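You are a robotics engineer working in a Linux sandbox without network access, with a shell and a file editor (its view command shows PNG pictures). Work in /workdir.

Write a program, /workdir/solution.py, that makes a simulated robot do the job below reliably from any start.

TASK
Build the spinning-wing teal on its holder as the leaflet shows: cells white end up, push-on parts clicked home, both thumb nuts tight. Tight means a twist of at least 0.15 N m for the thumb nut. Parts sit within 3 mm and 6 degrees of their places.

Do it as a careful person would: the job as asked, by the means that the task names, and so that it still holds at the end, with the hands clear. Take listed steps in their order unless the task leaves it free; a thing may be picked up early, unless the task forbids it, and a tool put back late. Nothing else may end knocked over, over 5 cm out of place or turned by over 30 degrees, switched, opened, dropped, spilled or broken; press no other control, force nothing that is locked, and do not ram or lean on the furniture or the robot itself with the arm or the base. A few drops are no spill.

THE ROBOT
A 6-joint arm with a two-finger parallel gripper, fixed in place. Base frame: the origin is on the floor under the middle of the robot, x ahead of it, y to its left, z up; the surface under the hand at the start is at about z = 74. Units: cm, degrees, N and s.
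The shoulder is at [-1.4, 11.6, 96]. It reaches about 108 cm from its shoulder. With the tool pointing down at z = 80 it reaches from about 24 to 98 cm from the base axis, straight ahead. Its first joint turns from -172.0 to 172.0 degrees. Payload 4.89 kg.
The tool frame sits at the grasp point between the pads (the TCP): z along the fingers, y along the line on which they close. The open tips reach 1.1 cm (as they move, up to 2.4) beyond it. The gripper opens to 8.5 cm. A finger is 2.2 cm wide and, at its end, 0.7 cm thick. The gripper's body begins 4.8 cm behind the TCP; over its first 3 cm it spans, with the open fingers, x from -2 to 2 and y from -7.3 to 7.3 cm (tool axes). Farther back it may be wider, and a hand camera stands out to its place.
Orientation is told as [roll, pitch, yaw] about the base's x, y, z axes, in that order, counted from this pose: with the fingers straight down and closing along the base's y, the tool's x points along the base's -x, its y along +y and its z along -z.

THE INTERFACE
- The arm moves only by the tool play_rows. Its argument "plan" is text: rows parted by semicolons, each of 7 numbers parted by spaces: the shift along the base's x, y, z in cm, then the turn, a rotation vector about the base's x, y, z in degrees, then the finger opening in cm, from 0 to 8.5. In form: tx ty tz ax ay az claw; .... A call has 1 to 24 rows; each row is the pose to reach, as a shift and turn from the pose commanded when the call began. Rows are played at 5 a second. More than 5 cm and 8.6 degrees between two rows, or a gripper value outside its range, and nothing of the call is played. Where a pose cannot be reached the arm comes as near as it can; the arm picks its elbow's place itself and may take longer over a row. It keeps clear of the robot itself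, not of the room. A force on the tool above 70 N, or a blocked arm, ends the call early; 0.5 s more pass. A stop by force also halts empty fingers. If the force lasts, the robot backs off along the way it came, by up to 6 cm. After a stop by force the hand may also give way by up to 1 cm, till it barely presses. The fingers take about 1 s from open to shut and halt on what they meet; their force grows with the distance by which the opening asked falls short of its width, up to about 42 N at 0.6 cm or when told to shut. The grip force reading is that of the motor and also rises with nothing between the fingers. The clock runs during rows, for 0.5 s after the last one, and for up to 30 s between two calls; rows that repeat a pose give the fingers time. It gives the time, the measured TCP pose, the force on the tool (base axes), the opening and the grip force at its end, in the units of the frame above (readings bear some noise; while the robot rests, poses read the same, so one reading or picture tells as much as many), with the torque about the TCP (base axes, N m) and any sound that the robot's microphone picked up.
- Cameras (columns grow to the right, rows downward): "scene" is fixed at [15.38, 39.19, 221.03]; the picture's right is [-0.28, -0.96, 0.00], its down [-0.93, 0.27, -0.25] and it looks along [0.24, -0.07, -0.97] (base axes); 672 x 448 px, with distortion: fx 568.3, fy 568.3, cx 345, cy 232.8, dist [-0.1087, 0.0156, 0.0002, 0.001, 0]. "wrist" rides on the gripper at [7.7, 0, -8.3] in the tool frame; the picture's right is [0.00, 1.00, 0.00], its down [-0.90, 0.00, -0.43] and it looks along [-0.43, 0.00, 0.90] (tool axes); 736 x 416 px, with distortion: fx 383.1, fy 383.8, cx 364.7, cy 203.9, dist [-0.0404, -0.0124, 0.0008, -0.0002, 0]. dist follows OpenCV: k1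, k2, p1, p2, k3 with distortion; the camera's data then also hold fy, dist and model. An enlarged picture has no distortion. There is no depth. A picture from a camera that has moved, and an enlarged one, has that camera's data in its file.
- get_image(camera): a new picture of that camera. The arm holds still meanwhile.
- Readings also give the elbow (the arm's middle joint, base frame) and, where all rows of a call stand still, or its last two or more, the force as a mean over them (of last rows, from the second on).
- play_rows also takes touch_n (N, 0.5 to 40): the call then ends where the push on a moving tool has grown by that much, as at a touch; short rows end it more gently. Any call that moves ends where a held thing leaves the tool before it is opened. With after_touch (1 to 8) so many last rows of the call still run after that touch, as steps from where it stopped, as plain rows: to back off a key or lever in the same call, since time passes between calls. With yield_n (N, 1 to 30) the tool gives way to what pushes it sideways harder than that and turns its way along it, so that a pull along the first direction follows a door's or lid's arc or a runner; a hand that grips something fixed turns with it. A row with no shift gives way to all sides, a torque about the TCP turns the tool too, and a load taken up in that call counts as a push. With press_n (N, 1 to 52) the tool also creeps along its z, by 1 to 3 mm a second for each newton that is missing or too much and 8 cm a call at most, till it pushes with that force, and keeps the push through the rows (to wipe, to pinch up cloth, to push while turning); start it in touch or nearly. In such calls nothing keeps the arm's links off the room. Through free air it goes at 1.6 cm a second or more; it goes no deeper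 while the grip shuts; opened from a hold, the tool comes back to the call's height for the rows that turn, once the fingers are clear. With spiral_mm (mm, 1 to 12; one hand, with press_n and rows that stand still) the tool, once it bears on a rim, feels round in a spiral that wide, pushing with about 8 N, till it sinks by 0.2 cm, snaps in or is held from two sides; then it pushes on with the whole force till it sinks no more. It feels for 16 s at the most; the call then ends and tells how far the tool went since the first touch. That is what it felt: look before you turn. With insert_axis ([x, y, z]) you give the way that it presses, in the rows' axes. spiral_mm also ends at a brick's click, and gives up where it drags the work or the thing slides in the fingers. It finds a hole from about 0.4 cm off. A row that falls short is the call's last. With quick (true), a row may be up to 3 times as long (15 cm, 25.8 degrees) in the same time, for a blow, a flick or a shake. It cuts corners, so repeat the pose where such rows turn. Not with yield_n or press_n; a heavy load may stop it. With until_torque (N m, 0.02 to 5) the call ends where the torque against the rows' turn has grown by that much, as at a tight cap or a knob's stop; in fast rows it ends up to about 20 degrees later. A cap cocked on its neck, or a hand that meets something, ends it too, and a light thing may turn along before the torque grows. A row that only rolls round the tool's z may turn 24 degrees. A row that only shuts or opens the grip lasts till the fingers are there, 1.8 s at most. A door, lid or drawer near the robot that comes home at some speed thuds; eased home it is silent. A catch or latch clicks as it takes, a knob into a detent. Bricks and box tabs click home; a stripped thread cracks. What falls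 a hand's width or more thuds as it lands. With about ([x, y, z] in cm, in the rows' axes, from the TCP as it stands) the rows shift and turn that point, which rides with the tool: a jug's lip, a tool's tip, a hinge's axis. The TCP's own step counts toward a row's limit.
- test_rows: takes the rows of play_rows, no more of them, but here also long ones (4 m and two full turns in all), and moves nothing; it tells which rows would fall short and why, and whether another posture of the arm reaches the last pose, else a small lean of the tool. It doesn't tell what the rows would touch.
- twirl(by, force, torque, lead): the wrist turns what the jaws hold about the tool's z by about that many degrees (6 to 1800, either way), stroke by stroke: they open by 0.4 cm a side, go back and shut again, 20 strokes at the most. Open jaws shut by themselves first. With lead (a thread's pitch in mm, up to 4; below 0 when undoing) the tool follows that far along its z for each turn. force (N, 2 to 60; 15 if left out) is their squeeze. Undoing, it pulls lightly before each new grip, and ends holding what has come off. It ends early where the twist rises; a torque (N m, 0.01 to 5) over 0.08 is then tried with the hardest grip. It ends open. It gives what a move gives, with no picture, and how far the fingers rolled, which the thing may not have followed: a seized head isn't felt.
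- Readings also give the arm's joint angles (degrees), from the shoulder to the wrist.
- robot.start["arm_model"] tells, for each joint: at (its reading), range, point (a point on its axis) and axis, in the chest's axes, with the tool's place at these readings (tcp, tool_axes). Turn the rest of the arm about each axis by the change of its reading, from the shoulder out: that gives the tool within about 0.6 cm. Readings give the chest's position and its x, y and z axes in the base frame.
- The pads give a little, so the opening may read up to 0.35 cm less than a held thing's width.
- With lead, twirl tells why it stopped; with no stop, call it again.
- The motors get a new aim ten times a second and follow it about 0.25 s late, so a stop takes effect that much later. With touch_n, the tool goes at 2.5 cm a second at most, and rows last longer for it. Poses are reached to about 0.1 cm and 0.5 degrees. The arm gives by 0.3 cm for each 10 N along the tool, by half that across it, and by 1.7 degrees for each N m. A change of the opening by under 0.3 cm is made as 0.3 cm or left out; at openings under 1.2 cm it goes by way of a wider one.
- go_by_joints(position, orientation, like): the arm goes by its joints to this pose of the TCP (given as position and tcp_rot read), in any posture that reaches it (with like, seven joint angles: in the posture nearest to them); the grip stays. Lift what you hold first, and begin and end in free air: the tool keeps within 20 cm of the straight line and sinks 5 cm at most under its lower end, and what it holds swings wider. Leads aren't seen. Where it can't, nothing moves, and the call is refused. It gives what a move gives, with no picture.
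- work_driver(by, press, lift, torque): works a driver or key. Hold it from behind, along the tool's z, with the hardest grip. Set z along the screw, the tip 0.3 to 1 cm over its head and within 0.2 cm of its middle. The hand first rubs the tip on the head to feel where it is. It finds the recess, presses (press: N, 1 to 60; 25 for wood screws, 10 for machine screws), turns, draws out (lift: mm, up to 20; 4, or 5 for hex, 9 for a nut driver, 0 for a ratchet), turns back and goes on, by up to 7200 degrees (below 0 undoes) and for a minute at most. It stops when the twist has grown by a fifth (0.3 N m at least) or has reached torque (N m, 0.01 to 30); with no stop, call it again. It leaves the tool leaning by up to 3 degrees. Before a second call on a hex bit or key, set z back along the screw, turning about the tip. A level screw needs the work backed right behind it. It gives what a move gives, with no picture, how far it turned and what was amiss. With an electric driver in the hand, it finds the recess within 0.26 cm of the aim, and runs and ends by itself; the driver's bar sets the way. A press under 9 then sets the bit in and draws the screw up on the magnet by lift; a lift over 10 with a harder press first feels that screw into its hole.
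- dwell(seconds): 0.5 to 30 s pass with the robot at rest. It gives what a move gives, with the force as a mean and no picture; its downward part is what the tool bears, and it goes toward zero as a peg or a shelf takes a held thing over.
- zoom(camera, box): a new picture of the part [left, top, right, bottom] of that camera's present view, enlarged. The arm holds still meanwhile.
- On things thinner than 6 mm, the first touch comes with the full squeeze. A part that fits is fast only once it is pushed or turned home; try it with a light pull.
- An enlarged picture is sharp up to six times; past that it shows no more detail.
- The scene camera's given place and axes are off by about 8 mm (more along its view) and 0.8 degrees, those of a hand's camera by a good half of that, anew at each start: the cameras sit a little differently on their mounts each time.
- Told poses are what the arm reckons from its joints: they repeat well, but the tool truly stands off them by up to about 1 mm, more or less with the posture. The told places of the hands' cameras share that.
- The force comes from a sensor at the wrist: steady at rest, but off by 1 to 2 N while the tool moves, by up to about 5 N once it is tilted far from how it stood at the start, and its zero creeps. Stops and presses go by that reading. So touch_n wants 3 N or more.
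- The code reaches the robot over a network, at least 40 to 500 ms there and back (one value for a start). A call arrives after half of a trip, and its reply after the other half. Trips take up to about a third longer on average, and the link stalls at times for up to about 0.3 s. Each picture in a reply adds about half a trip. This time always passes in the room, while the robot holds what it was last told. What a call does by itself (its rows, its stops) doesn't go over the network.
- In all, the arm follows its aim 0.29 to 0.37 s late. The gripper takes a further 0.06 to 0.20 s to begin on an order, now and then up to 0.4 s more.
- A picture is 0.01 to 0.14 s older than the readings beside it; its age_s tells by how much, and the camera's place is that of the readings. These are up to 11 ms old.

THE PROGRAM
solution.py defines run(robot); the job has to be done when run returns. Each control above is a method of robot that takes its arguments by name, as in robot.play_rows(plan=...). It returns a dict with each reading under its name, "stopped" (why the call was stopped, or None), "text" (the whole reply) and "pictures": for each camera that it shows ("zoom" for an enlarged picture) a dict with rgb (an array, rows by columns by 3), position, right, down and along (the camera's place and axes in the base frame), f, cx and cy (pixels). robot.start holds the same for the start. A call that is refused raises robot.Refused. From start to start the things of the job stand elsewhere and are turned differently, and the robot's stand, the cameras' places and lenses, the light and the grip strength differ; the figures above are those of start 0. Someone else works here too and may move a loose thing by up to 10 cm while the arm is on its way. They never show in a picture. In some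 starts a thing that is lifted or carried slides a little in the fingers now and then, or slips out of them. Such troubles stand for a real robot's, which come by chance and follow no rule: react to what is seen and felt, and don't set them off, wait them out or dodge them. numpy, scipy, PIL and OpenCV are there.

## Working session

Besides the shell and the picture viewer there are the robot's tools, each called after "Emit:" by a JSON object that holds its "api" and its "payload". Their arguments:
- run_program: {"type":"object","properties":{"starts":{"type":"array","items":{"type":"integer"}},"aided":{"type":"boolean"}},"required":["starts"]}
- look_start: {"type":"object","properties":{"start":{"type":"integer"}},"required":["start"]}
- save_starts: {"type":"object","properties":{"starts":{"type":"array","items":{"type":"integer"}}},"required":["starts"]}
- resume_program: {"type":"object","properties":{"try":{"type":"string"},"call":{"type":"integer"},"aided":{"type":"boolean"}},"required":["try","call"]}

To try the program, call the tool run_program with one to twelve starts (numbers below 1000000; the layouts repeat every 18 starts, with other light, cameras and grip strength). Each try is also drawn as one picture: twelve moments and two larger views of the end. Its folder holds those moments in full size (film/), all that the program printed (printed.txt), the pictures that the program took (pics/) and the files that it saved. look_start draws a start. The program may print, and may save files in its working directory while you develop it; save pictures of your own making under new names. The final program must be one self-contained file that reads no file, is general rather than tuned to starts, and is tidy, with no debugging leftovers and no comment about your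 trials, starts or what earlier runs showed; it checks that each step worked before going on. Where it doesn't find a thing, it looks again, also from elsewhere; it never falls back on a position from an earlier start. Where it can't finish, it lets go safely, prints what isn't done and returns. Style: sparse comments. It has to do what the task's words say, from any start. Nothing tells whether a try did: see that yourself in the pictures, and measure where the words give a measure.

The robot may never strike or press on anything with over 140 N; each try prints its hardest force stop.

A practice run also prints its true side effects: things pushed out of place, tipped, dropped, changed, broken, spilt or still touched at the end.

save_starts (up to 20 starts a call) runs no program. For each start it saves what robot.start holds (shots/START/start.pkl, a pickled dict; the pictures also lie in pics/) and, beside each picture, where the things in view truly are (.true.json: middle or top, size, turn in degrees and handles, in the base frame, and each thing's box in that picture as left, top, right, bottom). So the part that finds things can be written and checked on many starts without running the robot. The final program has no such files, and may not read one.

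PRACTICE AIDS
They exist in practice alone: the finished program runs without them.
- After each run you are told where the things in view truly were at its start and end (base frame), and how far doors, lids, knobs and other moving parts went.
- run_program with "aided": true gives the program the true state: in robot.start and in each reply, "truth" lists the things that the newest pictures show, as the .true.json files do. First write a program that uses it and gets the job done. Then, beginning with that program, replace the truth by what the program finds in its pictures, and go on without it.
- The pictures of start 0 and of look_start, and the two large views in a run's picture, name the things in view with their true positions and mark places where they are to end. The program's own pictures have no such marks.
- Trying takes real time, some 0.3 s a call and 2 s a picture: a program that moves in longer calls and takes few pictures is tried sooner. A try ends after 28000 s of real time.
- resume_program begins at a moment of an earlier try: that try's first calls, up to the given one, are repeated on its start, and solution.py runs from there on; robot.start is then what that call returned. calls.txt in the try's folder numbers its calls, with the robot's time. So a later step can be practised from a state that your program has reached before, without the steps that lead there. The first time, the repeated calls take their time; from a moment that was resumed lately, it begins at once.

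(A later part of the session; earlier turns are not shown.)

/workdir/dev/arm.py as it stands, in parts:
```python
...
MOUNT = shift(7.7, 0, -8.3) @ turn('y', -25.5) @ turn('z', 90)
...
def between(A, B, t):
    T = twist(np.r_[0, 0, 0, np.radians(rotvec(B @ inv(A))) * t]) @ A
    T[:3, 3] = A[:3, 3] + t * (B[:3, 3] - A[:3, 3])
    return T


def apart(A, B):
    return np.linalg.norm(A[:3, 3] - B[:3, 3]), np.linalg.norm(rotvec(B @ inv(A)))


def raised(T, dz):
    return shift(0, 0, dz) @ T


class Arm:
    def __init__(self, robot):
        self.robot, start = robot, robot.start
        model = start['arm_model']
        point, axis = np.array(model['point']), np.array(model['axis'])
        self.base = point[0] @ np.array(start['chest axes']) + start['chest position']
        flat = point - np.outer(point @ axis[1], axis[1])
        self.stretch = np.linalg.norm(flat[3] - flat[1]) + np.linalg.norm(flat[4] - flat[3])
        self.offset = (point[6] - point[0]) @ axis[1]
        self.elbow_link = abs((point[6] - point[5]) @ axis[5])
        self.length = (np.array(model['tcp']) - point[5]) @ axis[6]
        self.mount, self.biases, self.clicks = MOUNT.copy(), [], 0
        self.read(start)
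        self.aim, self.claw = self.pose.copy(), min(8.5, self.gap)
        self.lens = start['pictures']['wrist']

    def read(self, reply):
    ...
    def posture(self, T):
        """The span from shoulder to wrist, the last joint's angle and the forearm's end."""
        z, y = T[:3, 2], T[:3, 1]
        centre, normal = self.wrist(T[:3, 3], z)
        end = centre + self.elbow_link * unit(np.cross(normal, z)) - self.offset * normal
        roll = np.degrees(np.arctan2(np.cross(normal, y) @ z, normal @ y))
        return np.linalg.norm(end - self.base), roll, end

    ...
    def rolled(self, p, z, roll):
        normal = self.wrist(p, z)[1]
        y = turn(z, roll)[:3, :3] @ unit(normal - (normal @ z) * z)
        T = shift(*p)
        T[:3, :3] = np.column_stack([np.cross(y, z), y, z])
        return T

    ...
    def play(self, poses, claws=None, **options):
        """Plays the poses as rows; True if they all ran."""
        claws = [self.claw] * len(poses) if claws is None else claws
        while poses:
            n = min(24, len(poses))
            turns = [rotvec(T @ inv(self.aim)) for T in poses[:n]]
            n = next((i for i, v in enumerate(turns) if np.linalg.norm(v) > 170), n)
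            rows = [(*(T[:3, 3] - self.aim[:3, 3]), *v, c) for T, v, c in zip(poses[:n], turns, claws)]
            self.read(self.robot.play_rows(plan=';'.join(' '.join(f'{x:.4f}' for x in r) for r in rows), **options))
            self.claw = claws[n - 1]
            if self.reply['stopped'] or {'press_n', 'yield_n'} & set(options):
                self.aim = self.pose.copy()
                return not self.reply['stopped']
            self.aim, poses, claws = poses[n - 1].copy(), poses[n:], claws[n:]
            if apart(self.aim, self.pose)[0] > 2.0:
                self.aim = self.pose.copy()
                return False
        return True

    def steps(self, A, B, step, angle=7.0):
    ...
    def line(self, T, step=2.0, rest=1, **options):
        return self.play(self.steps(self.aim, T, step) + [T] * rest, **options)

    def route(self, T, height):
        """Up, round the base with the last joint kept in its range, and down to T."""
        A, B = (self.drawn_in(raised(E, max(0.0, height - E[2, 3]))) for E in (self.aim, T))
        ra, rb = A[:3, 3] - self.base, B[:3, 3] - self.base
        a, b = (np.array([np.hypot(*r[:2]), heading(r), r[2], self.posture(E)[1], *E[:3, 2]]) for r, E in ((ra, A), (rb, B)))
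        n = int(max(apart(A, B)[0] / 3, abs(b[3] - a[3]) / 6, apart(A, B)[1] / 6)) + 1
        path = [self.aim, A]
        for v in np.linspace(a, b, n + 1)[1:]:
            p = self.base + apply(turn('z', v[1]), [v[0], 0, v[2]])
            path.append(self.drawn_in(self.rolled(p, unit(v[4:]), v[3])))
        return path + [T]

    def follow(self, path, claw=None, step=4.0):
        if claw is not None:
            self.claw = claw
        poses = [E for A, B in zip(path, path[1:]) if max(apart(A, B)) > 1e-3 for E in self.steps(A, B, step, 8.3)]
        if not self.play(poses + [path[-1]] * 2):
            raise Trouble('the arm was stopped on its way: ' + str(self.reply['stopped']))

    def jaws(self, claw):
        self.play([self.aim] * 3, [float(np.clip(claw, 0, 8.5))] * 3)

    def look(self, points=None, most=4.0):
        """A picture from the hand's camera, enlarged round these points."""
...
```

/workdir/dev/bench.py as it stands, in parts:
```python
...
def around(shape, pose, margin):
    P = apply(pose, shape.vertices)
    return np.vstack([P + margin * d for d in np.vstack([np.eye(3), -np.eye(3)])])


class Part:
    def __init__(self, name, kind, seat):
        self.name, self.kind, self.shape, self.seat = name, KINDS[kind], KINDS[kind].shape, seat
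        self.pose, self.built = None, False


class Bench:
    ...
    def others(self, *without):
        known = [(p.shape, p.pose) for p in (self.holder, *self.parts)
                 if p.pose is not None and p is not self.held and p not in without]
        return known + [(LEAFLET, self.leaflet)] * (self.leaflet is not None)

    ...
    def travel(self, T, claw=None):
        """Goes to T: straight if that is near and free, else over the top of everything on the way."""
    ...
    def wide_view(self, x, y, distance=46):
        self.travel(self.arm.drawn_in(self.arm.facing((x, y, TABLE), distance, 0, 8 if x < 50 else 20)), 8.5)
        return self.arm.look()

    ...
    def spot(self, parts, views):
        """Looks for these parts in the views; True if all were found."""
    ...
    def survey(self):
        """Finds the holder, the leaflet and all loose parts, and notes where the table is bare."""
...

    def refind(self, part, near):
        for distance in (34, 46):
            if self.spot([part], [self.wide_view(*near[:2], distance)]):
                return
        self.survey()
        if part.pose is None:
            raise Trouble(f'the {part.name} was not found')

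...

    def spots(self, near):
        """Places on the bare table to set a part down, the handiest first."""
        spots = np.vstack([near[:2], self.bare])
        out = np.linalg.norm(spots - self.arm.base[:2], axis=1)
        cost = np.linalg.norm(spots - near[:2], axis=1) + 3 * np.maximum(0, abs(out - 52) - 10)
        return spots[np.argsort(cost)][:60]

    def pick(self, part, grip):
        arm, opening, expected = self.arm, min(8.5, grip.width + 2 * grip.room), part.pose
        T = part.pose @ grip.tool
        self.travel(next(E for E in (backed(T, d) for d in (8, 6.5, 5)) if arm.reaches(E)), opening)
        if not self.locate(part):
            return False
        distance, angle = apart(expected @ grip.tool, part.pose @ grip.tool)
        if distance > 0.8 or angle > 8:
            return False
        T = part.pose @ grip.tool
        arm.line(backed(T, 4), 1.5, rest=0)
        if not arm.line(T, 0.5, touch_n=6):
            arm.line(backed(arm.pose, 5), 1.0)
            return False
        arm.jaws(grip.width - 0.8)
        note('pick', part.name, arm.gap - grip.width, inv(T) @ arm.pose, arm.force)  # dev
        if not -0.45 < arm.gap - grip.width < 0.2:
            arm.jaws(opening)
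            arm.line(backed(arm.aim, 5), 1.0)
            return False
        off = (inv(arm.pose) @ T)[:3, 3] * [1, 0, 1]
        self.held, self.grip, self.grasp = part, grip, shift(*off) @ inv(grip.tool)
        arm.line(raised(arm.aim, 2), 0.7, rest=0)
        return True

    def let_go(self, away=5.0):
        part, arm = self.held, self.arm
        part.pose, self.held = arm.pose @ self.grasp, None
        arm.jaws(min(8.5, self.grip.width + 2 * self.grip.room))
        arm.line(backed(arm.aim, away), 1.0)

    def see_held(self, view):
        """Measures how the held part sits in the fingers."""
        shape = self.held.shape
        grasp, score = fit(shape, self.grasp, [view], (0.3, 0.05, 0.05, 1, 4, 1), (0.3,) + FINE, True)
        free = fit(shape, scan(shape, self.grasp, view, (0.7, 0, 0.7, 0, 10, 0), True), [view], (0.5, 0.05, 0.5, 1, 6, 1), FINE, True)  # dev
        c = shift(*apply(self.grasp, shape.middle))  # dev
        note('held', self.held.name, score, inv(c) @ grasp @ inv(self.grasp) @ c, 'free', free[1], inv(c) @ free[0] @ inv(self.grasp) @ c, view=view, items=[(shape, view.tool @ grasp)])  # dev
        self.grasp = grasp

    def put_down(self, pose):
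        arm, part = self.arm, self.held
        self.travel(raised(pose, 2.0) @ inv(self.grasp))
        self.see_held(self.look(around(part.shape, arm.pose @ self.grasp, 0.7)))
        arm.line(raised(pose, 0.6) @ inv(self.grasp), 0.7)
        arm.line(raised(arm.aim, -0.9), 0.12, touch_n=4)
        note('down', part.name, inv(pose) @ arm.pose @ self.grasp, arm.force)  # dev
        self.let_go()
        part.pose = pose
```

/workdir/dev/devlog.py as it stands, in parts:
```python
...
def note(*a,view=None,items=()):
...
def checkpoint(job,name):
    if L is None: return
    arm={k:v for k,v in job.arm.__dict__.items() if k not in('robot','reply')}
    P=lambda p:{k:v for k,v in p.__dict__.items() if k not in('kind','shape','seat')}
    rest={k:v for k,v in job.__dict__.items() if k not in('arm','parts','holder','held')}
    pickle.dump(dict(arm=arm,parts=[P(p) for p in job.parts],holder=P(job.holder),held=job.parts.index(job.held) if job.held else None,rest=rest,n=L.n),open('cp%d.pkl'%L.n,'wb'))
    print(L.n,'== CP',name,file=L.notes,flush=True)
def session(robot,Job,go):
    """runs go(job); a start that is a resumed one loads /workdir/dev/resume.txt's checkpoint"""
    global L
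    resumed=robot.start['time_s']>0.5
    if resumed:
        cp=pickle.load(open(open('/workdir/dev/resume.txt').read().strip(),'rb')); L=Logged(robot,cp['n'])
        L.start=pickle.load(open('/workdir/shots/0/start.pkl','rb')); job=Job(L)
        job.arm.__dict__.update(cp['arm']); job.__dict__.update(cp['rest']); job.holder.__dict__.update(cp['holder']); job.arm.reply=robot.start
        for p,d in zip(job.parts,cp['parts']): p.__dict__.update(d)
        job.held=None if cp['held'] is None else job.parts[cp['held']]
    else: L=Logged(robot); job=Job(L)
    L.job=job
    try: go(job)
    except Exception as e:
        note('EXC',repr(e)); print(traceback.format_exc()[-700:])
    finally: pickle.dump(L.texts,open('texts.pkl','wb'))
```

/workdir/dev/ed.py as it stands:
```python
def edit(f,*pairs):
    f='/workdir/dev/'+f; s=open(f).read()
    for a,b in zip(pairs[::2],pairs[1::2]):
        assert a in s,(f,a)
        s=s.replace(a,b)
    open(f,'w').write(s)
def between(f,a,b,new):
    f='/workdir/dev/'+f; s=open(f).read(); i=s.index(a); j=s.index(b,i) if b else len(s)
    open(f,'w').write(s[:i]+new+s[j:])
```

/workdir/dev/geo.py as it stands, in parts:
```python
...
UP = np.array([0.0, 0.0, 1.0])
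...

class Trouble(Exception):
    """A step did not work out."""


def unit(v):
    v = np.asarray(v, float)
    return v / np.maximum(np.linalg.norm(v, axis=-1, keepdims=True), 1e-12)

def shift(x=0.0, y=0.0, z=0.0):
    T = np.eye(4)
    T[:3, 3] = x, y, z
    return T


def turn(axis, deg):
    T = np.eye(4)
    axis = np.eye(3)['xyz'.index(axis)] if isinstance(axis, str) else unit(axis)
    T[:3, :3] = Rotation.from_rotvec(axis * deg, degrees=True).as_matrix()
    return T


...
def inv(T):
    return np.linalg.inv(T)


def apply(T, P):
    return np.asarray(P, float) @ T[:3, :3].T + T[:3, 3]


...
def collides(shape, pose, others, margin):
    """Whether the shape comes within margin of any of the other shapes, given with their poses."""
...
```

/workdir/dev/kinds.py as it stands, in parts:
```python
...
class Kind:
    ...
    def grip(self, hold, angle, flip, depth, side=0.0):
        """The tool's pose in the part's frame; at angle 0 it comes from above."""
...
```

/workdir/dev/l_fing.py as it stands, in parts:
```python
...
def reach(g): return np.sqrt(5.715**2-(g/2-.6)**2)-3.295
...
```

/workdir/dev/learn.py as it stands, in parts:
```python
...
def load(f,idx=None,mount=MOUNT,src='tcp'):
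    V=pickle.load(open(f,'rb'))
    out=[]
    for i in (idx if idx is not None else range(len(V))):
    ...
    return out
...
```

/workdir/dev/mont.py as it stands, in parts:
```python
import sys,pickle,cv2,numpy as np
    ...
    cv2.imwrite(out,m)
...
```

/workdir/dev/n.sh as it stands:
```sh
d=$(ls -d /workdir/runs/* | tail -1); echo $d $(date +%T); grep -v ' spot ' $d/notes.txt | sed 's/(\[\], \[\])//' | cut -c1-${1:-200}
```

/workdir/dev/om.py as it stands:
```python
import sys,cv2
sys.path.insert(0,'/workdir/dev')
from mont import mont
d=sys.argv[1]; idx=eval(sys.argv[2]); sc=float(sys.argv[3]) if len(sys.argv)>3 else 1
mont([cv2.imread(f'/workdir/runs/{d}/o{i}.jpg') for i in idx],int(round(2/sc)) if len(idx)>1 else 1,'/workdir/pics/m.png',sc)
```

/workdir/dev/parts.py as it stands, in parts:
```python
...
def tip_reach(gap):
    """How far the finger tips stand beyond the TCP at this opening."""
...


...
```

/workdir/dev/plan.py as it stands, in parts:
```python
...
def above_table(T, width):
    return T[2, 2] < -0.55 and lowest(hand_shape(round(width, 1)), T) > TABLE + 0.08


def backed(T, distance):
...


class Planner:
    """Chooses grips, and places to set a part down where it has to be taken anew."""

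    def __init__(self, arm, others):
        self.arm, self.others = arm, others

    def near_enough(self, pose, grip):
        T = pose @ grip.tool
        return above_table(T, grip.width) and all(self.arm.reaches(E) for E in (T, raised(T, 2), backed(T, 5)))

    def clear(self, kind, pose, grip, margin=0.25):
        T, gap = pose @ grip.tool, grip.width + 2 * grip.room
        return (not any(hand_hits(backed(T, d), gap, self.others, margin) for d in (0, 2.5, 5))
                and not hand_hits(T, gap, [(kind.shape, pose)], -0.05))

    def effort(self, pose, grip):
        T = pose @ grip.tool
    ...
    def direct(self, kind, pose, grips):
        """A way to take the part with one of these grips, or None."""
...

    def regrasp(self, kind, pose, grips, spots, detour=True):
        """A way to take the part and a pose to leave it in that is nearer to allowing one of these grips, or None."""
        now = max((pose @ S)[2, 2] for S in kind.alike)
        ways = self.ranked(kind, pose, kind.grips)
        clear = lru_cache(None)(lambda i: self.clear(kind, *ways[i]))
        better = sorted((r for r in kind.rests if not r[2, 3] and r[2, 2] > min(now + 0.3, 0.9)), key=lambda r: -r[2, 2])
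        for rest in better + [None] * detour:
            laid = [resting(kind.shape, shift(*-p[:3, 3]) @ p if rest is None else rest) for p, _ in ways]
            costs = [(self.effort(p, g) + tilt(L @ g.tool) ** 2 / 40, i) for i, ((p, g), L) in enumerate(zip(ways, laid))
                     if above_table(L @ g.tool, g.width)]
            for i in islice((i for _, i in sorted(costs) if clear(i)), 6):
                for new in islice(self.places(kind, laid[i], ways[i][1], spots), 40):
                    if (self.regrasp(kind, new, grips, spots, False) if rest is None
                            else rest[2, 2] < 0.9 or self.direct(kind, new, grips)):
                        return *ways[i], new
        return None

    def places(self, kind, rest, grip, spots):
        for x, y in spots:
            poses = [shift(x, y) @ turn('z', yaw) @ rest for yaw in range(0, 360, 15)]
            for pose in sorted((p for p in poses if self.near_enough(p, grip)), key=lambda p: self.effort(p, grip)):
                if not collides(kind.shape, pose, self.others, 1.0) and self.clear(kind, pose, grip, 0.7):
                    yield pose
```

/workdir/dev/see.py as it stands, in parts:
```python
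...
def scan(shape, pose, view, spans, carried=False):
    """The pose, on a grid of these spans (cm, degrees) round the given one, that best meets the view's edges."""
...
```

```bash
cd /workdir; sh dev/n.sh 120
```

```text
/workdir/runs/019_start0 18:54:27
264 above <0.46 0.13 2.09|-0.2 0.0 20.1> 3.01 [-1.70 0.10 -0.30] [-3.00 -24.00 1.00] None None
265 down <0.41 0.14 0.50|-0.2 0.0 20.0> 3.01 [-1.70 0.60 -0.80] [-10.00 -26.00 0.00] None None
266 shut <0.41 0.16 0.47|0.0 -0.2 19.9> 2.32 [-2.40 0.90 0.50] [3.00 -24.00 0.00] None None
267 -15 <0.46 0.14 0.47|0.0 -0.3 15.1> 2.27 [-2.60 0.30 0.50] [13.00 -20.00 6.00] None None
268 -10 <0.49 0.12 0.47|-0.1 -0.3 10.2> 2.27 [-1.40 1.00 -0.60] [-19.00 -23.00 15.00] None None
269 -5 <0.51 0.07 0.46|-0.1 -0.3 5.2> 2.27 [-1.90 1.20 0.30] [-15.00 -22.00 19.00] None None
270 0 <0.51 0.04 0.48|-0.2 -0.2 0.3> 2.27 [-1.60 -0.20 -0.20] [3.00 -23.00 20.00] None None
271 5 <0.51 -0.00 0.48|-0.2 -0.3 -4.6> 2.27 [-2.80 0.80 0.40] [12.00 -35.00 15.00] None None
272 10 <0.50 -0.05 0.47|-0.1 -0.3 -9.5> 2.32 [-2.80 -0.90 0.60] [23.00 -27.00 22.00] None None
273 15 <0.50 -0.09 0.47|-0.1 -0.3 -14.3> 2.32 [-0.80 0.60 -0.70] [5.00 -21.00 32.00] None None
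274 20 <0.50 -0.14 0.47|-0.1 -0.2 -19.3> 2.32 [-0.80 0.40 -0.70] [-5.00 -31.00 35.00] None None
275 open <0.50 -0.14 0.51|-0.1 -0.2 -19.9> 3.01 [-1.50 0.10 -0.90] [-6.00 -23.00 -2.00] None None
277 shut <0.50 0.20 0.50|-0.2 -0.2 20.1> 2.27 [-0.70 -0.10 -0.50] [26.00 -15.00 -7.00] None None
278 -15 <0.53 0.18 0.45|-0.3 -0.2 15.7> 2.32 [-2.10 1.40 -0.30] [-35.00 -21.00 36.00] None None
279 -10 <0.51 0.13 0.47|0.1 -0.1 10.6> 2.32 [-0.70 1.50 -0.60] [2.00 -22.00 37.00] None None
280 -5 <0.54 0.09 0.47|-0.0 -0.1 5.4> 2.37 [-2.30 1.40 -0.60] [27.00 -19.00 25.00] None None
281 0 <0.57 0.03 0.47|-0.2 -0.2 0.4> 2.40 [-4.90 1.30 0.40] [5.00 -22.00 32.00] None None
282 5 <0.54 -0.01 0.46|-0.1 0.0 -4.8> 2.40 [-1.20 -0.20 -0.30] [-17.00 -18.00 24.00] None None
283 10 <0.54 -0.06 0.44|-0.2 0.0 -9.9> 2.37 [-2.20 2.10 -0.10] [-24.00 -24.00 9.00] None None
284 15 <0.48 -0.08 0.45|-0.1 -0.1 -15.0> 2.32 [0.30 1.10 -1.10] [-14.00 -19.00 4.00] None None
285 20 <0.50 -0.12 0.44|-0.2 -0.2 -19.8> 2.27 [-1.90 1.80 -0.70] [-14.00 -25.00 17.00] None None
286 open <0.50 -0.12 0.49|-0.2 -0.2 -20.3> 3.01 [-2.00 -0.10 -0.80] [1.00 -33.00 1.00] None None
288 shut <0.47 0.20 0.44|-0.3 -0.2 19.9> 2.32 [-2.20 0.60 0.40] [-2.00 -12.00 -6.00] None None
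289 -15 <0.49 0.16 0.43|0.0 -0.2 15.3> 2.27 [-1.80 1.30 -0.80] [-9.00 -28.00 29.00] None None
290 -10 <0.54 0.14 0.42|0.0 -0.3 10.8> 2.32 [-2.90 1.10 0.10] [19.00 -26.00 31.00] None None
291 -5 <0.56 0.09 0.42|-0.1 -0.3 5.6> 2.37 [-2.20 2.50 -1.00] [11.00 -25.00 37.00] None None
292 0 <0.53 0.03 0.41|-0.1 0.1 0.5> 2.40 [-2.40 2.20 0.60] [-14.00 -21.00 31.00] None None
293 5 <0.55 -0.01 0.42|-0.2 0.0 -4.6> 2.40 [-1.20 2.80 -0.70] [2.00 -12.00 28.00] None None
294 10 <0.48 -0.03 0.45|-0.2 0.1 -9.9> 2.37 [-0.80 1.80 -1.10] [-8.00 -31.00 18.00] None None
295 15 <0.49 -0.12 0.43|-0.1 0.0 -14.9> 2.37 [-2.50 -0.10 0.80] [-3.00 -27.00 10.00] None None
296 20 <0.50 -0.16 0.43|-0.2 -0.1 -20.0> 2.32 [-1.60 2.40 0.00] [-2.00 -26.00 14.00] None None
297 open <0.46 -0.14 0.49|-0.2 -0.1 -20.0> 3.01 [-1.40 0.10 -0.30] [-4.00 -22.00 -3.00] None None
```

```bash
cd /workdir; grep -hE 'CP .*held|touch|push|spiral|press' runs/014_start0/notes.txt runs/015_start0/notes.txt | cut -c1-150; python3 - <<'E'
import pickle,glob
seen=set()
for f in sorted(glob.glob('/workdir/runs/*/texts.pkl')):
    for t in pickle.load(open(f,'rb')).values():
        for l in (t or '').split('\n'):
            k=l.split(':')[0]
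            if k=='stopped': k=''.join(c for c in l if not c.isdigit())
            if k not in seen: seen.add(k); print(l[:200])
E
```

```text
27 == CP belly shell held
31 push 5 0.93 <-0.00 -0.00 0.93|-0.2 0.0 0.1> [-0.50 -0.10 -2.00] True (["stopped in row 4=the force on the tool changed by as much as was asked; the
32 spiral -0.03 <0.21 0.01 -0.03|-0.2 0.1 0.1> [0.60 0.20 -1.40] (['the tool went since the first touch=[-0.18, -0.02, -0.9]', 'heard=snap', 'stopped 
33 push 12 -0.04 <0.21 0.01 -0.04|-0.2 0.1 0.1> [-1.20 0.20 3.30] True (["stopped in row 6=the force on the tool changed by as much as was asked; the 
34 push 25 -0.03 <0.20 0.00 -0.03|-0.2 0.2 0.2> [-1.30 -0.30 3.10] True (["stopped in row 9=the force on the tool changed by as much as was asked; the
35 push 38 -0.05 <0.20 0.00 -0.05|-0.2 0.3 0.2> [-9.00 -1.00 31.80] False ([], [])
58 == CP wing motor held
63 push 5 0.78 <0.02 0.04 0.78|0.1 -0.1 0.1> [-0.90 -0.50 -1.60] True (["stopped in row 4=the force on the tool changed by as much as was asked; the c
64 spiral 0.26 <0.18 0.03 0.26|-0.5 1.3 0.4> [0.30 0.50 -0.40] (['the tool went since the first touch=[-0.28, -0.09, 0.06]', 'stopped in row 3=it sank
65 push 12 0.25 <0.16 0.05 0.25|-0.4 1.2 0.4> [-0.40 -0.20 1.60] True (["stopped in row 7=the force on the tool changed by as much as was asked; the c
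66 push 25 -0.03 <0.01 -0.02 -0.03|-0.4 1.5 0.4> [-1.10 1.60 21.60] False (['heard=snap, snap'], [])
67 push 38 -0.34 <-0.09 -0.03 -0.34|-0.6 2.5 0.4> [-4.60 -0.70 43.70] False ([], [])
89 == CP receiver held
93 push 5 1.16 <-0.04 -0.04 1.16|-0.2 0.3 -0.2> [-1.00 -0.10 0.40] True (["stopped in row 3=the force on the tool changed by as much as was asked; the
94 spiral 0.08 <0.08 -0.01 0.08|-0.2 0.2 -0.0> [-3.40 0.40 1.90] (['the tool went since the first touch=[-0.12, -0.02, -1.1]', 'heard=snap', 'stopped 
95 push 12 0.08 <0.09 -0.01 0.08|-0.2 0.2 -0.0> [-1.20 0.20 0.60] True (["stopped in row 6=the force on the tool changed by as much as was asked; the 
96 push 25 0.07 <0.08 -0.01 0.07|-0.2 0.2 -0.0> [-7.00 -0.40 23.70] False ([], [])
97 push 38 -0.60 <-0.06 0.00 -0.60|-0.2 0.4 -0.0> [-8.10 -1.80 41.10] False ([], [])
118 == CP front cell held
122 push 5 0.06 <0.06 -0.01 0.06|-0.1 -0.1 -0.2> [-1.10 -0.20 0.50] True (["stopped in row 11=the force on the tool changed by as much as was asked; t
123 push 12 0.05 <0.05 -0.01 0.05|-0.1 -0.1 -0.2> [-1.10 -0.10 0.90] True (["stopped in row 7=the force on the tool changed by as much as was asked; t
124 push 25 0.00 <-0.04 -0.00 0.00|-0.1 0.1 -0.2> [-5.10 -0.40 21.80] False ([], [])
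125 push 38 -0.12 <-0.07 -0.01 -0.12|-0.1 0.4 -0.2> [-11.60 -2.60 50.10] False ([], [])
133 == CP rear cell held
137 push 5 0.02 <0.05 -0.02 0.02|-0.2 -0.4 -0.1> [-0.80 -0.10 0.60] True (["stopped in row 11=the force on the tool changed by as much as was asked; t
138 push 12 0.02 <0.03 -0.02 0.02|-0.2 -0.4 -0.1> [-0.70 0.20 1.10] True (["stopped in row 6=the force on the tool changed by as much as was asked; th
139 push 25 -0.06 <-0.05 0.02 -0.06|-0.1 -0.2 -0.1> [-4.70 -0.80 21.60] False ([], [])
140 push 38 -0.10 <-0.10 -0.02 -0.10|-0.1 0.1 -0.1> [-10.50 -1.90 48.60] False ([], [])
148 == CP battery bridge held
153 push 5 0.18 <0.02 0.03 0.18|0.1 0.3 0.2> [-0.50 0.10 0.40] True (["stopped in row 7=the force on the tool changed by as much as was asked; the com
154 push 12 0.17 <0.02 0.02 0.17|0.1 0.3 0.2> [-0.60 0.50 0.80] True (["stopped in row 7=the force on the tool changed by as much as was asked; the co
155 push 25 0.03 <0.04 -0.00 0.03|0.1 0.4 0.2> [-6.30 -0.50 22.60] False (['heard=snap'], [])
156 push 38 -0.86 <-0.13 -0.02 -0.86|0.2 0.7 0.3> [-7.00 -2.10 33.00] False ([], [])
165 == CP tail held
170 push 5 0.68 <0.00 -0.04 0.68|-0.1 -0.2 -0.2> [-0.20 0.70 0.60] True (["stopped in row 21=the force on the tool changed by as much as was asked; th
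171 push 12 0.68 <0.00 -0.04 0.68|-0.1 -0.2 -0.2> [-0.40 0.70 0.90] True (["stopped in row 7=the force on the tool changed by as much as was asked; th
172 push 25 0.65 <-0.00 -0.04 0.65|-0.1 0.3 -0.2> [-1.00 0.90 2.60] True (["stopped in row 12=the force on the tool changed by as much as was asked; t
173 push 38 0.67 <-0.00 -0.04 0.67|-0.2 0.1 -0.2> [-4.00 0.80 3.90] True (["stopped in row 17=the force on the tool changed by as much as was asked; t
177 press touch <-0.11 0.00 0.01|-0.0 0.4 -0.0>
178 press <-0.20 0.02 -0.01|0.3 0.3 -0.0> [-1.50 0.80 2.50] None
185 == CP back shell held
189 touch <-0.02 -0.05 -0.02|-0.1 0.1 0.2> [-1.30 -0.50 -0.40] None
190 push 12 <-0.02 -0.04 -0.03|-0.2 0.1 0.2> [-1.30 -0.30 0.30] None
191 push 22 <-0.02 -0.04 -0.03|-0.2 0.1 0.2> [-6.20 -0.60 20.60] None
192 push 30 <-0.05 -0.04 -0.03|-0.2 0.3 0.3> [-7.80 -0.80 27.30] None
200 == CP front thumb nut held
204 touch <0.00 0.05 0.56|0.2 -0.1 0.1> [-0.90 0.40 0.40] None
time_s: 3.6
position: [57.11, 56.01, 108.23]
tcp_rot: [0.1, 5.4, 0.2]
contact_force: [-0.5, 0.0, 0.2]
mean force: [-0.59, 0.44, 0.57]
ft_torque: [-0.01, -0.09, 0.01]
finger_gap: 8.51
grip_force: 0.1
joint angles: [36.4, 39.9, 0.0, 43.5, 79.1, 86.8, 36.1]
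elbow: [27.5, 16.68, 128.61]
joints allow a turn about the tool's z of: [130.0, -210.0]
chest position: [-0.04, -0.0, 95.99]
chest axes: [[1.0, 0.0, 0.0], [0.0, 1.0, 0.0], [0.0, 0.0, 1.0]]
0.91 times; it has an f, cx and cy of its own
stopped in row 4: the force on the tool changed by as much as was asked; the commanded pose now lies on the row's line, as far along as the tool got
stopped in row 9: the force on the tool changed by as much as was asked; the commanded pose now lies on the row's line, as far along as the tool got
the tool went since the first touch: [-0.05, -0.02, 0.0]
taken
2.82 times; it has an f, cx and cy of its own
out of reach, approached as far as the arm can: row 12 (row 12: joint 4 at its end (1 is at the shoulder); short by 0.9 cm and 3.0 degrees)
3.12 times; it has an f, cx and cy of its own
heard: snap
stopped in row 3: it sank and bears again, or is held from two sides; the commanded pose is now the measured one
stopped in row 6: the force on the tool changed by as much as was asked; the commanded pose now lies on the row's line, as far along as the tool got
2.39 times; it has an f, cx and cy of its own
1.59 times; it has an f, cx and cy of its own
stopped in row 7: the force on the tool changed by as much as was asked; the commanded pose now lies on the row's line, as far along as the tool got
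2.44 times; it has an f, cx and cy of its own
1.39 times; it has an f, cx and cy of its own
2.87 times; it has an f, cx and cy of its own
1.91 times; it has an f, cx and cy of its own
stopped in row 8: the force on the tool changed by as much as was asked; the commanded pose now lies on the row's line, as far along as the tool got
3.74 times; it has an f, cx and cy of its own
1.97 times; it has an f, cx and cy of its own
3.98 times; it has an f, cx and cy of its own
2.99 times; it has an f, cx and cy of its own
2.06 times; it has an f, cx and cy of its own
stopped in row 11: the force on the tool changed by as much as was asked; the commanded pose now lies on the row's line, as far along as the tool got
2.05 times; it has an f, cx and cy of its own
3.10 times; it has an f, cx and cy of its own
1.75 times; it has an f, cx and cy of its own
2.21 times; it has an f, cx and cy of its own
1.27 times; it has an f, cx and cy of its own
stopped in row 21: the force on the tool changed by as much as was asked; the commanded pose now lies on the row's line, as far along as the tool got
stopped in row 12: the force on the tool changed by as much as was asked; the commanded pose now lies on the row's line, as far along as the tool got
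stopped in row 17: the force on the tool changed by as much as was asked; the commanded pose now lies on the row's line, as far along as the tool got
stopped in row 10: the force on the tool changed by as much as was asked; the commanded pose now lies on the row's line, as far along as the tool got
stopped in row 13: the force on the tool changed by as much as was asked; the commanded pose now lies on the row's line, as far along as the tool got
1.07 times; it has an f, cx and cy of its own
stopped in row 24: the force on the tool changed by as much as was asked; the commanded pose now lies on the row's line, as far along as the tool got
1.48 times; it has an f, cx and cy of its own
fingers rolled: 13.0
strokes: 2
stopped: the twist at the wrist rose to the torque asked for
1.57 times; it has an f, cx and cy of its own
1.65 times; it has an f, cx and cy of its own
```

```bash
cd /workdir
cat > dev/job.py <<'E'
from bench import *
from devlog import note, checkpoint  # dev

STEPS = [
    ('belly shell', 'belly', shift()),
    ('wing motor', 'motor', shift(1.4, 0, 1.4)),
    ('receiver', 'receiver', shift(-2.03, 0, 1.4)),
    ('front cell', 'cell', shift(-4.8, 0, 1.4)),
    ('rear cell', 'cell', shift(-7, 0, 1.4)),
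    ('battery bridge', 'bridge', shift(-5.9, 0, 4.8)),
    ('tail', 'tail', shift(-10, 0, 3.05)),
    ('back shell', 'back', shift(0, 0, 4)),
    ('front thumb nut', 'nut', shift(6.6, 0, 7.6)),
    ('rear thumb nut', 'nut', shift(-10, 0, 6.4)),
    ('head', 'head', shift(10.39, 0, 5.8)),
    ('right wing', 'wing', shift(1.4, -6.19, 4.01) @ turn('z', 90)),
    ('left wing', 'wing', shift(1.4, 6.19, 4.01) @ turn('z', -90)),
]

# How a part goes in: the part that it is aimed by, how far from its seat it first meets its place and how far
# a light touch leaves it, whether it clicks, and where the finger tips can press on it, at what opening.
Joint = namedtuple('Joint', 'mark entry stand clicks top gap', defaults=[None, 0.0])
JOINTS = {
    'belly': Joint(None, 0.96, 0.3, True, (1.4, 0, 2.25), 2.9),
    'motor': Joint('belly', 0.85, 0.3, True, (0, 0, 4.4)),
    'receiver': Joint('belly', 1.2, 0.3, True, (0, 0, 4.6)),
    'cell': Joint('belly', 1.6, 0.0, False, (0, 0, 3.43)),
    'bridge': Joint('belly', 0.85, 0.2, True, (0, 0, 1.11)),
    'tail': Joint('belly', 4.64, 0.65, False, (-2.2, 0, 0.9)),
    'back': Joint(None, 4.87, 0.0, False, (-0.3, 0, 6.2)),
    'nut': Joint('back', 1.3, 0.56, False, (0, 0, 1.51)),
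    'head': Joint('back', 1.34, 0.3, True, (0.6, 0, 5.27)),
    'wing': Joint('motor', 1.5, 0.3, True),
}
TIGHT = 0.15


def way_in(part, seat):
    return seat[:3, 0] if part.kind.name == 'wing' else -seat[:3, 2]


class Job(Bench):
    def __init__(self, robot):
        super().__init__(Arm(robot), [Part(*step) for step in STEPS])
        self.duck = None

    def grips_for(self, part):
        """The grips in which the part can be put in its place, with the camera over the beak or the blade."""
        seat, planner = self.duck @ part.seat, Planner(self.arm, [])
        side = -1 if part.kind.name == 'wing' else 1
        return [g for g in part.kind.final_grips if planner.near_enough(seat, g) and side * g.tool[0, 0] > 0]

    def clear_site(self):
        """Moves aside the parts that the growing teal would put out of reach."""
        for n, part in enumerate(self.parts):
            planned = [(p.shape, self.duck @ p.seat) for p in self.parts[:n] if not p.built]
            while planned and not part.built and part.pose is not None:
                later = Planner(self.arm, self.others(*self.parts[:n + 1]) + planned)
                if (not collides(part.shape, part.pose, planned, 1.0)
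                        and later.way(part.kind, part.pose, self.grips_for(part), self.spots(part.pose[:3, 3]))):
                    break
                note('clear', part.name)  # dev
                self.move(part, self.grips_for(part), planned)

    def seat_of(self, part, view):
        """The part's seat, measured from what is already built."""
        mark = next((p for p in self.parts if p.kind.name == JOINTS[part.kind.name].mark), None)
        if mark:
            pose, score = fit(mark.shape, self.duck @ mark.seat, [view], (0.1, 0.1, 0.03, 0.1, 0.1, 0.3), FINE[1:])
            note('mark', score, inv(self.duck @ mark.seat) @ pose, view=view, items=[(mark.shape, pose), (part.shape, view.tool @ self.grasp)])  # dev
            if score > 0.4:
                return pose @ inv(mark.seat) @ part.seat
        return self.duck @ part.seat

    def left(self, seat):
        """How far the held part is from its seat, along the way it goes in."""
        return (seat[:3, 3] - (self.arm.pose @ self.grasp)[:3, 3]) @ way_in(self.held, seat)

    def align(self, part):
        """Brings the held part just before its seat, and tells where that is."""
        arm, entry = self.arm, JOINTS[part.kind.name].entry

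        def before(distance):
            return shift(*-distance * way_in(part, seat)) @ seat @ inv(self.grasp)

        seat = self.duck @ part.seat
        self.travel(before(entry + 1.5))
        arm.sync()
        view = self.look(np.vstack([around(part.shape, arm.pose @ self.grasp, 0.7), around(part.shape, seat, 2.0)]))
        self.see_held(view)
        seat = self.seat_of(part, view)
        arm.line(before(entry + 0.5), 0.5)
        return seat

    def push(self, way, distance, force):
        """Moves along way till the push has grown to force; the arm's own give is allowed for."""
        self.arm.line(shift(*(distance + 0.04 * force + 0.1) * way) @ self.arm.pose, 0.25 if force < 8 else 0.12, touch_n=force)

    def enter(self, part):
        """Guides the held part into its place as far as a light push takes it, and tells where its seat is."""
        arm, joint = self.arm, JOINTS[part.kind.name]
        for _ in range(3):
            seat = self.align(part)
            way = way_in(part, seat)
            self.push(way, self.left(seat), 5)
            note('touch', inv(seat) @ arm.pose @ self.grasp, arm.force, arm.reply.get('heard'))  # dev
            if self.left(seat) > joint.stand + 0.25:
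                arm.play([arm.aim] * 3, press_n=15, spiral_mm=4, insert_axis=[float(k) for k in way])
                note('spiral', inv(seat) @ arm.pose @ self.grasp, arm.force, arm.reply.get('heard'), arm.reply['stopped'])  # dev
            if self.left(seat) < joint.stand + 0.25:
                return seat
            arm.line(shift(*(self.left(seat) - joint.entry - 1.5) * way) @ arm.aim, 0.4)
        raise Trouble(f'the {part.name} would not go in')

    def press(self, part, force):
        """Presses on the part with the finger tips, and tells how far above its seat it stands then."""
        arm, joint = self.arm, JOINTS[part.kind.name]
        T = part.pose @ shift(*joint.top) @ turn('x', 180) @ shift(0, 0, -tip_reach(joint.gap))
        self.travel(backed(T, joint.entry + 2.5))
        arm.jaws(joint.gap)
        self.push(-UP, joint.entry + 2.5, 5)
        self.push(-UP, max(0.0, arm.pose[2, 3] - T[2, 3]), force)
        height = arm.pose[2, 3] - T[2, 3]
        note('press', inv(T) @ arm.pose, arm.force, arm.reply.get('heard'))  # dev
        arm.line(backed(T, 4), 1.0)
        arm.sync()
        return height

    def insert(self, part):
        """Puts the held part in its place, pushes it home and lets go."""
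        arm, joint = self.arm, JOINTS[part.kind.name]
        arm.clicks = 0
        seat = self.enter(part)
        for force in (24, 32) * joint.clicks:
            self.push(way_in(part, seat), max(0.0, self.left(seat)), force)
            note('push', force, inv(seat) @ arm.pose @ self.grasp, arm.force, arm.reply.get('heard'))  # dev
            arm.line(arm.pose, 0.3, rest=0)
            if arm.clicks:
                break
        home = self.left(seat) < 0.15 and (arm.clicks or not joint.clicks)
        self.let_go()
        part.pose, part.placed = seat, True
        if part.kind.name == 'nut':
            self.run_down(part)
            home = self.tighten(part)
        elif not home and joint.top:
            home = self.press(part, 34 if joint.clicks else 10) < 0.15
        self.see_placed(part)
        if not home:
            raise Trouble(f'the {part.name} is not home')
        part.built = True

    def see_placed(self, part):
        view = self.look(around(part.shape, part.pose, 1.0), part)
        pose, score = fit(part.shape, part.pose, [view], (0.1, 0.1, 0.2, 1, 1, 1))
        note('placed', part.name, score, inv(part.pose) @ pose, view=view, items=[(part.shape, pose)])  # dev

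    def run_down(self, nut):
        """Spins the nut down its stud with the shut finger tips on its top: the shell leaves no room to turn a grip."""
        arm, joint = self.arm, JOINTS['nut']
        top = apply(nut.pose, joint.top) + tip_reach(0) * UP
        height, force = joint.stand, 8
        arm.jaws(0)
        for _ in range(16):
            arm.line(arm.rolled(top + (height + 0.4) * UP, -UP, arm.posture(arm.aim)[1]), 1.0, rest=0)
            arm.roll(-160 - arm.posture(arm.aim)[1])
            self.push(-UP, 0.6, 4)
            before = arm.pose[2, 3] - top[2]
            for _ in range(2):
                arm.roll(160, 2, press_n=force)
            arm.line(raised(arm.aim, 0.8), 0.4, rest=2)
            arm.sync()
            note('spun', before, arm.pose[2, 3] - top[2])  # dev
            if height - before < 0.04 and before < joint.stand - 0.1:
                if before < 0.12 or force > 8:
                    break
                force = 16
            height = before
        arm.line(raised(arm.aim, 3), 1.5, rest=0)
        arm.roll(-arm.posture(arm.aim)[1])

    def tighten(self, nut):
        """Turns the nut in short strokes, gripped off the pads' middle to clear the shell; True once it is tight."""
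        arm, aside = self.arm, 0.5 * np.sign(nut.seat[0, 3])

        def at(angle, height=0.5):
            return nut.pose @ turn('z', -angle) @ shift(aside, 0, height + tip_reach(2.4)) @ turn('x', 180)

        arm.follow([arm.aim, at(-20, 3.0)], 3.0)
        arm.sync()
        arm.line(at(-20), 0.3, touch_n=6)
        twist = 0.0
        for _ in range(10):
            zero = arm.torque[2]
            arm.jaws(1.6)
            arm.play([at(a) for a in np.linspace(-20, 20, 21)[1:]], until_torque=2 * TIGHT)
            twist = np.median([arm.read(arm.robot.dwell(seconds=0.5))['ft_torque'][2] for _ in range(3)]) - zero
            note('tight', twist, inv(nut.pose) @ arm.pose @ turn('x', 180), arm.torque[2], arm.reply.get('heard'))  # dev
            arm.jaws(3.0)
            if twist > 1.3 * TIGHT:
                break
            arm.line(at(-20), rest=2)
        arm.line(raised(arm.aim, 5), 1.0)
        arm.sync()
        return twist > TIGHT

    def build(self, upto=99):
        if self.duck is None:
            self.survey()
            self.duck = self.holder.pose @ shift(2.2, 0, 4)
            checkpoint(self, 'survey')  # dev
        for part in self.parts[:upto]:
            for _ in range(6):
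                if part.built:
                    break
                try:
                    if part is self.parts[0]:
                        self.clear_site()
                    checkpoint(self, part.name)  # dev
                    if self.held is not part:
                        self.take(part, self.grips_for(part))
                    checkpoint(self, part.name + ' held')  # dev
                    self.insert(part)
                except Slipped:
                    note('SLIPPED', self.held.name, self.arm.pose, self.arm.reply['stopped'], self.arm.reply.get('heard'))  # dev
                    self.lose()
            if not part.built:
                raise Trouble(f'the {part.name} slipped out again and again')
        checkpoint(self, 'end')  # dev
E
python3 - <<'E'
import sys; sys.path.insert(0,'/workdir/dev')
from ed import *
edit('geo.py','''class Trouble(Exception):
    """A step did not work out."""
''','''class Trouble(Exception):
    """A step did not work out."""


class Slipped(Trouble):
    """What the fingers held has left them."""
''')
edit('arm.py','self.mount, self.biases, self.clicks = MOUNT.copy(), [], 0','self.mount, self.biases, self.clicks, self.holding = MOUNT.copy(), [], 0, 0.0',
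'''            self.claw = claws[n - 1]
            if self.reply['stopped'] or {'press_n', 'yield_n'} & set(options):
                self.aim = self.pose.copy()
                return not self.reply['stopped']
            self.aim, poses, claws = poses[n - 1].copy(), poses[n:], claws[n:]
            if apart(self.aim, self.pose)[0] > 2.0:
                self.aim = self.pose.copy()
                return False
        return True
''','''            self.claw, self.aim = claws[n - 1], poses[n - 1].copy()
            poses, claws = poses[n:], claws[n:]
            short = self.reply['stopped'] or apart(self.aim, self.pose)[0] > 2.0
            if short or 'press_n' in options:
                self.sync()
            if self.gap < self.holding - 0.55:
                raise Slipped()
            if short:
                return False
        return True

    def sync(self):
        """Takes the measured pose for the commanded one, which a stop or a press leaves unknown."""
        self.aim = self.pose.copy()
''',
'''    def route(self''','''    def roll(self, angle, wait=0, **options):
        turns = np.linspace(0, angle, int(abs(angle) / 20.5) + 2)[1:]
        return self.play([self.aim] * wait + [self.aim @ turn('z', a) for a in turns], **options)

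    def route(self''')
edit('plan.py','''    """Chooses grips, and places to set a part down where it has to be taken anew."""

    def __init__(self, arm, others):
        self.arm, self.others = arm, others
''','''    """Chooses grips, and places to set a part down where it has to be taken anew.

    others are the things in the way now, and planned are those that will be when the part is taken again."""

    def __init__(self, arm, others, planned=()):
        self.arm, self.others = arm, others
        self.later = Planner(arm, others + planned) if planned else self
''',
'''islice(self.places(kind, laid[i], ways[i][1], spots), 40):
                    if (self.regrasp(kind, new, grips, spots, False) if rest is None
                            else rest[2, 2] < 0.9 or self.direct(kind, new, grips)):''',
'''islice(self.later.places(kind, laid[i], ways[i][1], spots), 40):
                    if (self.later.regrasp(kind, new, grips, spots, False) if rest is None
                            else rest[2, 2] < 0.9 or self.later.direct(kind, new, grips)):''',
'''    def places(self''','''    def way(self, kind, pose, grips, spots):
        """The next move towards one of these grips: the part's pose, a grip, and where to set it down, if anywhere."""
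        way = self.direct(kind, pose, grips) if self.later is self else None
        return (*way, None) if way else self.regrasp(kind, pose, grips, spots)

    def places(self''','TABLE + 0.08','TABLE + 0.12')
edit('bench.py','self.pose, self.built = None, False','self.pose, self.last, self.placed, self.built = None, None, False, False')
between('bench.py','    def refind(','    def spots(','''    def refind(self, part):
        for distance in (34, 46) if part.last is not None else ():
            if self.spot([part], [self.wide_view(*part.last[:2], distance)]):
                return
        self.survey()
        if part.pose is None:
            raise Trouble(f'the {part.name} was not found')

    def move(self, part, grips, planned=()):
        """Tries the next move towards one of these grips; True if it ends with the part held so."""
        if part.pose is None:
            self.refind(part)
        part.last = apply(part.pose, part.shape.middle)
        way = Planner(self.arm, self.others(part), planned).way(part.kind, part.pose, grips, self.spots(part.last))
        if way is None:
            raise Trouble(f'there is no way to take the {part.name}')
        part.pose, grip, new = way
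        if self.pick(part, grip) and new is not None:
            self.put_down(new)
        return self.held is part

    def take(self, part, grips):
        """Ends with the part in one of these grips, setting it down and taking it anew where that is needed."""
        if not any(self.move(part, grips) for _ in range(12)):
            raise Trouble(f'the {part.name} could not be taken')

''')
edit('bench.py','''        self.held, self.grip, self.grasp = part, grip, shift(*off) @ inv(grip.tool)
''','''        self.held, self.grip, self.grasp, arm.holding = part, grip, shift(*off) @ inv(grip.tool), grip.width
''','''        part.pose, self.held = arm.pose @ self.grasp, None
        arm.jaws(min(8.5, self.grip.width + 2 * self.grip.room))
        arm.line(backed(arm.aim, away), 1.0)
''','''        part.pose, self.held, arm.holding = arm.pose @ self.grasp, None, 0.0
        arm.jaws(self.grip.width + 2 * self.grip.room)
        arm.line(backed(arm.aim, away), 1.0)
        arm.sync()

    def lose(self):
        """Notes that the held part has slipped out, and backs away from it."""
        part, arm = self.held, self.arm
        part.last = apply(arm.pose @ self.grasp, part.shape.middle)
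        part.pose, self.held, arm.holding = None, None, 0.0
        arm.line(raised(arm.aim, 5), 1.0)
''')
between('bench.py','    def see_held(','    def put_down(','''    def see_held(self, view):
        """Measures how the held part sits in the fingers, where it may have slid."""
        shape = self.held.shape
        grasp, score = fit(shape, self.grasp, [view], (0.3, 0.05, 0.05, 1, 4, 1), (0.3,) + FINE, True)
        starts = self.grasp, scan(shape, self.grasp, view, (0.9, 0, 0.9, 0, 14, 0), True)
        slid, better = max((fit(shape, s, [view], (0.5, 0.05, 0.5, 1, 6, 1), FINE, True) for s in starts), key=lambda f: f[1])
        middle = shift(*shape.middle)
        c = shift(*apply(self.grasp, shape.middle))  # dev
        note('held', self.held.name, score, inv(c) @ grasp @ inv(self.grasp) @ c, 'free', better, inv(c) @ slid @ inv(self.grasp) @ c, view=view, items=[(shape, view.tool @ grasp)])  # dev
        moved = apart(self.grasp @ middle, grasp @ middle)[0] > 0.12
        self.grasp = slid if better > score + (-0.02 if moved else 0.06) else grasp
        view.blockers[-1] = (shape, view.tool @ self.grasp)

''')
edit('devlog.py',"        for p,d in zip(job.parts,cp['parts']): p.__dict__.update(d)","        for p,d in zip(job.parts,cp['parts']): p.__dict__.update({k:v for k,v in d.items() if k!='name'})")
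E
echo /workdir/runs/015_start0/cp194.pkl > dev/resume.txt
cat > solution.py <<'E'
import sys; sys.path.insert(0,'/workdir/dev')
from job import *
import devlog
def run(robot): devlog.session(robot,Job,lambda j:j.build())
E
python3 -c "import solution"
```

```text
(no output)
```

Emit:
{"api": "resume_program", "payload": {"try": "015_start0", "call": 194}}

```text
start 0: the program ran to its end; ended at 712 s after 119 calls; force stops 0; side effects: none; picture: runs/020_start0/film.png
truly, at the start (base frame, cm): battery cell middle [47.8, 23.0, 75.6], turned -154.0 degrees; battery cell middle [43.1, 47.4, 75.6], turned -53.0 degrees; teal tail middle [74.8, 35.1, 74.4], turned -8.0 degrees; back shell middle [73.6, 50.7, 77.2], turned 172.0 degrees; belly shell middle [55.8, 34.7, 78.5], turned -178.0 degrees; wing motor middle [74.5, 23.7, 76.2], turned -14.0 degrees; battery bridge middle [71.2, 62.7, 74.5], turned -67.0 degrees; remote receiver middle [69.7, 2.3, 74.6], turned -139.0 degrees; thumb nut middle [47.7, 58.5, 74.7], turned 144.0 degrees; thumb nut middle [44.7, 64.1, 74.7], turned -7.0 degrees; teal head middle [56.7, 4.8, 75.7], turned 74.0 degrees; decoy wing middle [49.3, -14.0, 76.0], turned 0.0 degrees; decoy wing middle [60.3, -14.0, 76.0], turned 0.0 degrees
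truly, at the end (base frame, cm): teal tail middle [72.1, 18.9, 81.5], turned 180.0 degrees; back shell middle [59.8, 19.0, 85.2], turned 180.0 degrees; belly shell middle [59.6, 19.0, 82.5], turned 180.0 degrees; thumb nut middle [53.0, 19.1, 86.4], turned -66.0 degrees; thumb nut middle [44.7, 64.1, 74.7], turned -7.0 degrees; teal head middle [56.7, 4.8, 75.7], turned 74.0 degrees; decoy wing middle [49.3, -14.0, 76.0], turned 0.0 degrees; decoy wing middle [60.3, -14.0, 76.0], turned 0.0 degrees; leaflet middle [92.7, 18.1, 87.3], turned -92.0 degrees
Traceback (most recent call last):
  File "/workdir/dev/devlog.py", line 55, in session
    try: go(job)
         ~~^^^^^
  File "solution.py", line 4, in <lambda>
    def run(robot): devlog.session(robot,Job,lambda j:j.build())
                                                      ~~~~~~~^^
  File "/workdir/dev/job.py", line 223, in build
    self.insert(part)
    ~~~~~~~~~~~^^^^^^
  File "/workdir/dev/job.py", line 150, in insert
    raise Trouble(f'the {part.name} is not home')
geo.Trouble: the front thumb nut is not home
```

```bash
cd /workdir; sh dev/n.sh 150
```

```text
/workdir/runs/020_start0 19:06:17
194 == CP front thumb nut
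196 locate front thumb nut 0.88 <-0.04 -0.01 -0.01|-0.0 -0.0 -0.0> #1
199 pick front thumb nut -0.03 <-0.03 0.03 -0.00|0.0 0.2 -0.1> [-0.60 0.20 -0.40]
200 == CP front thumb nut held
201 SLIPPED front thumb nut <50.22 53.00 84.61|-60.2 169.5 0.3> stopped in row 4: the held thing left the tool; the commanded pose is now the measured
202 == CP front thumb nut
206 locate front thumb nut 0.62 <0.01 -0.11 -0.01|-0.0 0.0 -0.0> #2
209 pick front thumb nut -0.03 <-0.01 0.04 0.03|-0.1 0.1 0.1> [-0.90 0.40 0.20]
210 == CP front thumb nut held
212 held front thumb nut 0.50 <0.11 -0.02 0.01|-0.0 -1.9 -0.0> free 0.75 <-0.15 0.01 0.47|0.0 -0.4 -0.0> #3
212 mark 0.76 <0.01 -0.02 -0.01|0.0 0.0 0.1> #4
214 touch <-0.05 -0.02 -0.24|-0.1 0.0 -0.0> [-0.70 -0.60 -0.70] None
223 spun 0.08 0.48
230 spun -0.04 0.48
237 spun -0.00 0.45
246 tight -0.01 <0.48 -0.18 2.90|0.2 0.1 -20.2> 0.00 None
253 tight 0.00 <0.48 -0.16 2.92|0.1 0.3 -20.1> 0.01 None
260 tight -0.02 <0.46 -0.15 2.94|0.0 0.2 -20.2> -0.01 None
267 tight 0.00 <0.48 -0.18 2.95|0.0 0.2 -20.1> 0.00 None
274 tight -0.02 <0.47 -0.21 2.97|0.2 0.1 -20.0> -0.03 None
281 tight 0.01 <0.47 -0.18 2.97|0.2 0.2 -20.1> 0.00 None
288 tight 0.01 <0.47 -0.18 2.96|0.2 0.3 -20.2> 0.01 None
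295 tight 0.02 <0.49 -0.14 2.97|-0.1 0.2 -20.1> 0.02 None
302 tight 0.01 <0.45 -0.17 2.96|0.1 0.2 -20.1> -0.01 None
309 tight 0.01 <0.47 -0.18 2.96|0.3 0.3 -19.9> 0.00 None
313 placed front thumb nut 0.89 <0.02 -0.01 -0.35|0.0 -0.2 -0.1> #5
313 EXC Trouble('the front thumb nut is not home')
```

```bash
cd /workdir; grep spot runs/020_start0/notes.txt; grep -E '^20[0-2] ' runs/020_start0/log.txt | cut -c1-420; python3 dev/om.py 020_start0 "[1,2,3,5]"
```

```text
204 spot front thumb nut 0.85 [48.36 62.61 73.99]
200 play_rows plan=3 rows last 0 0 2 0 0 0 1.6 -> time_s=474.4 position=[47.71, 58.56, 78.82] tcp_rot=[0.0, 0.2, 44.9] contact_=[-1.3, -0.2, -0.8] ft_torqu=[0.01, -0.22, 0.0] finger_g=2.37 grip_for=40.7
201 play_rows plan=18 rows last 5.32 -39.43 12.42 -0.11 -0.04 -44.86 1.6 -> stopped=stopped in row 4: the held thing left the tool; the commanded pose is now the measured one time_s=476.1 position=[50.22, 53.0, 84.61] tcp_rot=[0.1, -0.2, 39.1] contact_=[-1.6, 0.3, -0.4] ft_torqu=[-0.07, -0.24, -0.01] finger_g=1.6 grip_for=0.1 stopped =the held thing left the tool; the commanded pose is now the measured one
202 play_rows plan=6 rows last 0 0 5 -0 0 -0 1.6 -> time_s=478.2 position=[50.25, 52.97, 89.63] tcp_rot=[0.0, -0.1, 39.1] contact_=[-1.2, 0.5, -0.3] ft_torqu=[-0.07, -0.18, -0.01] finger_g=1.6 grip_for=0.1
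```

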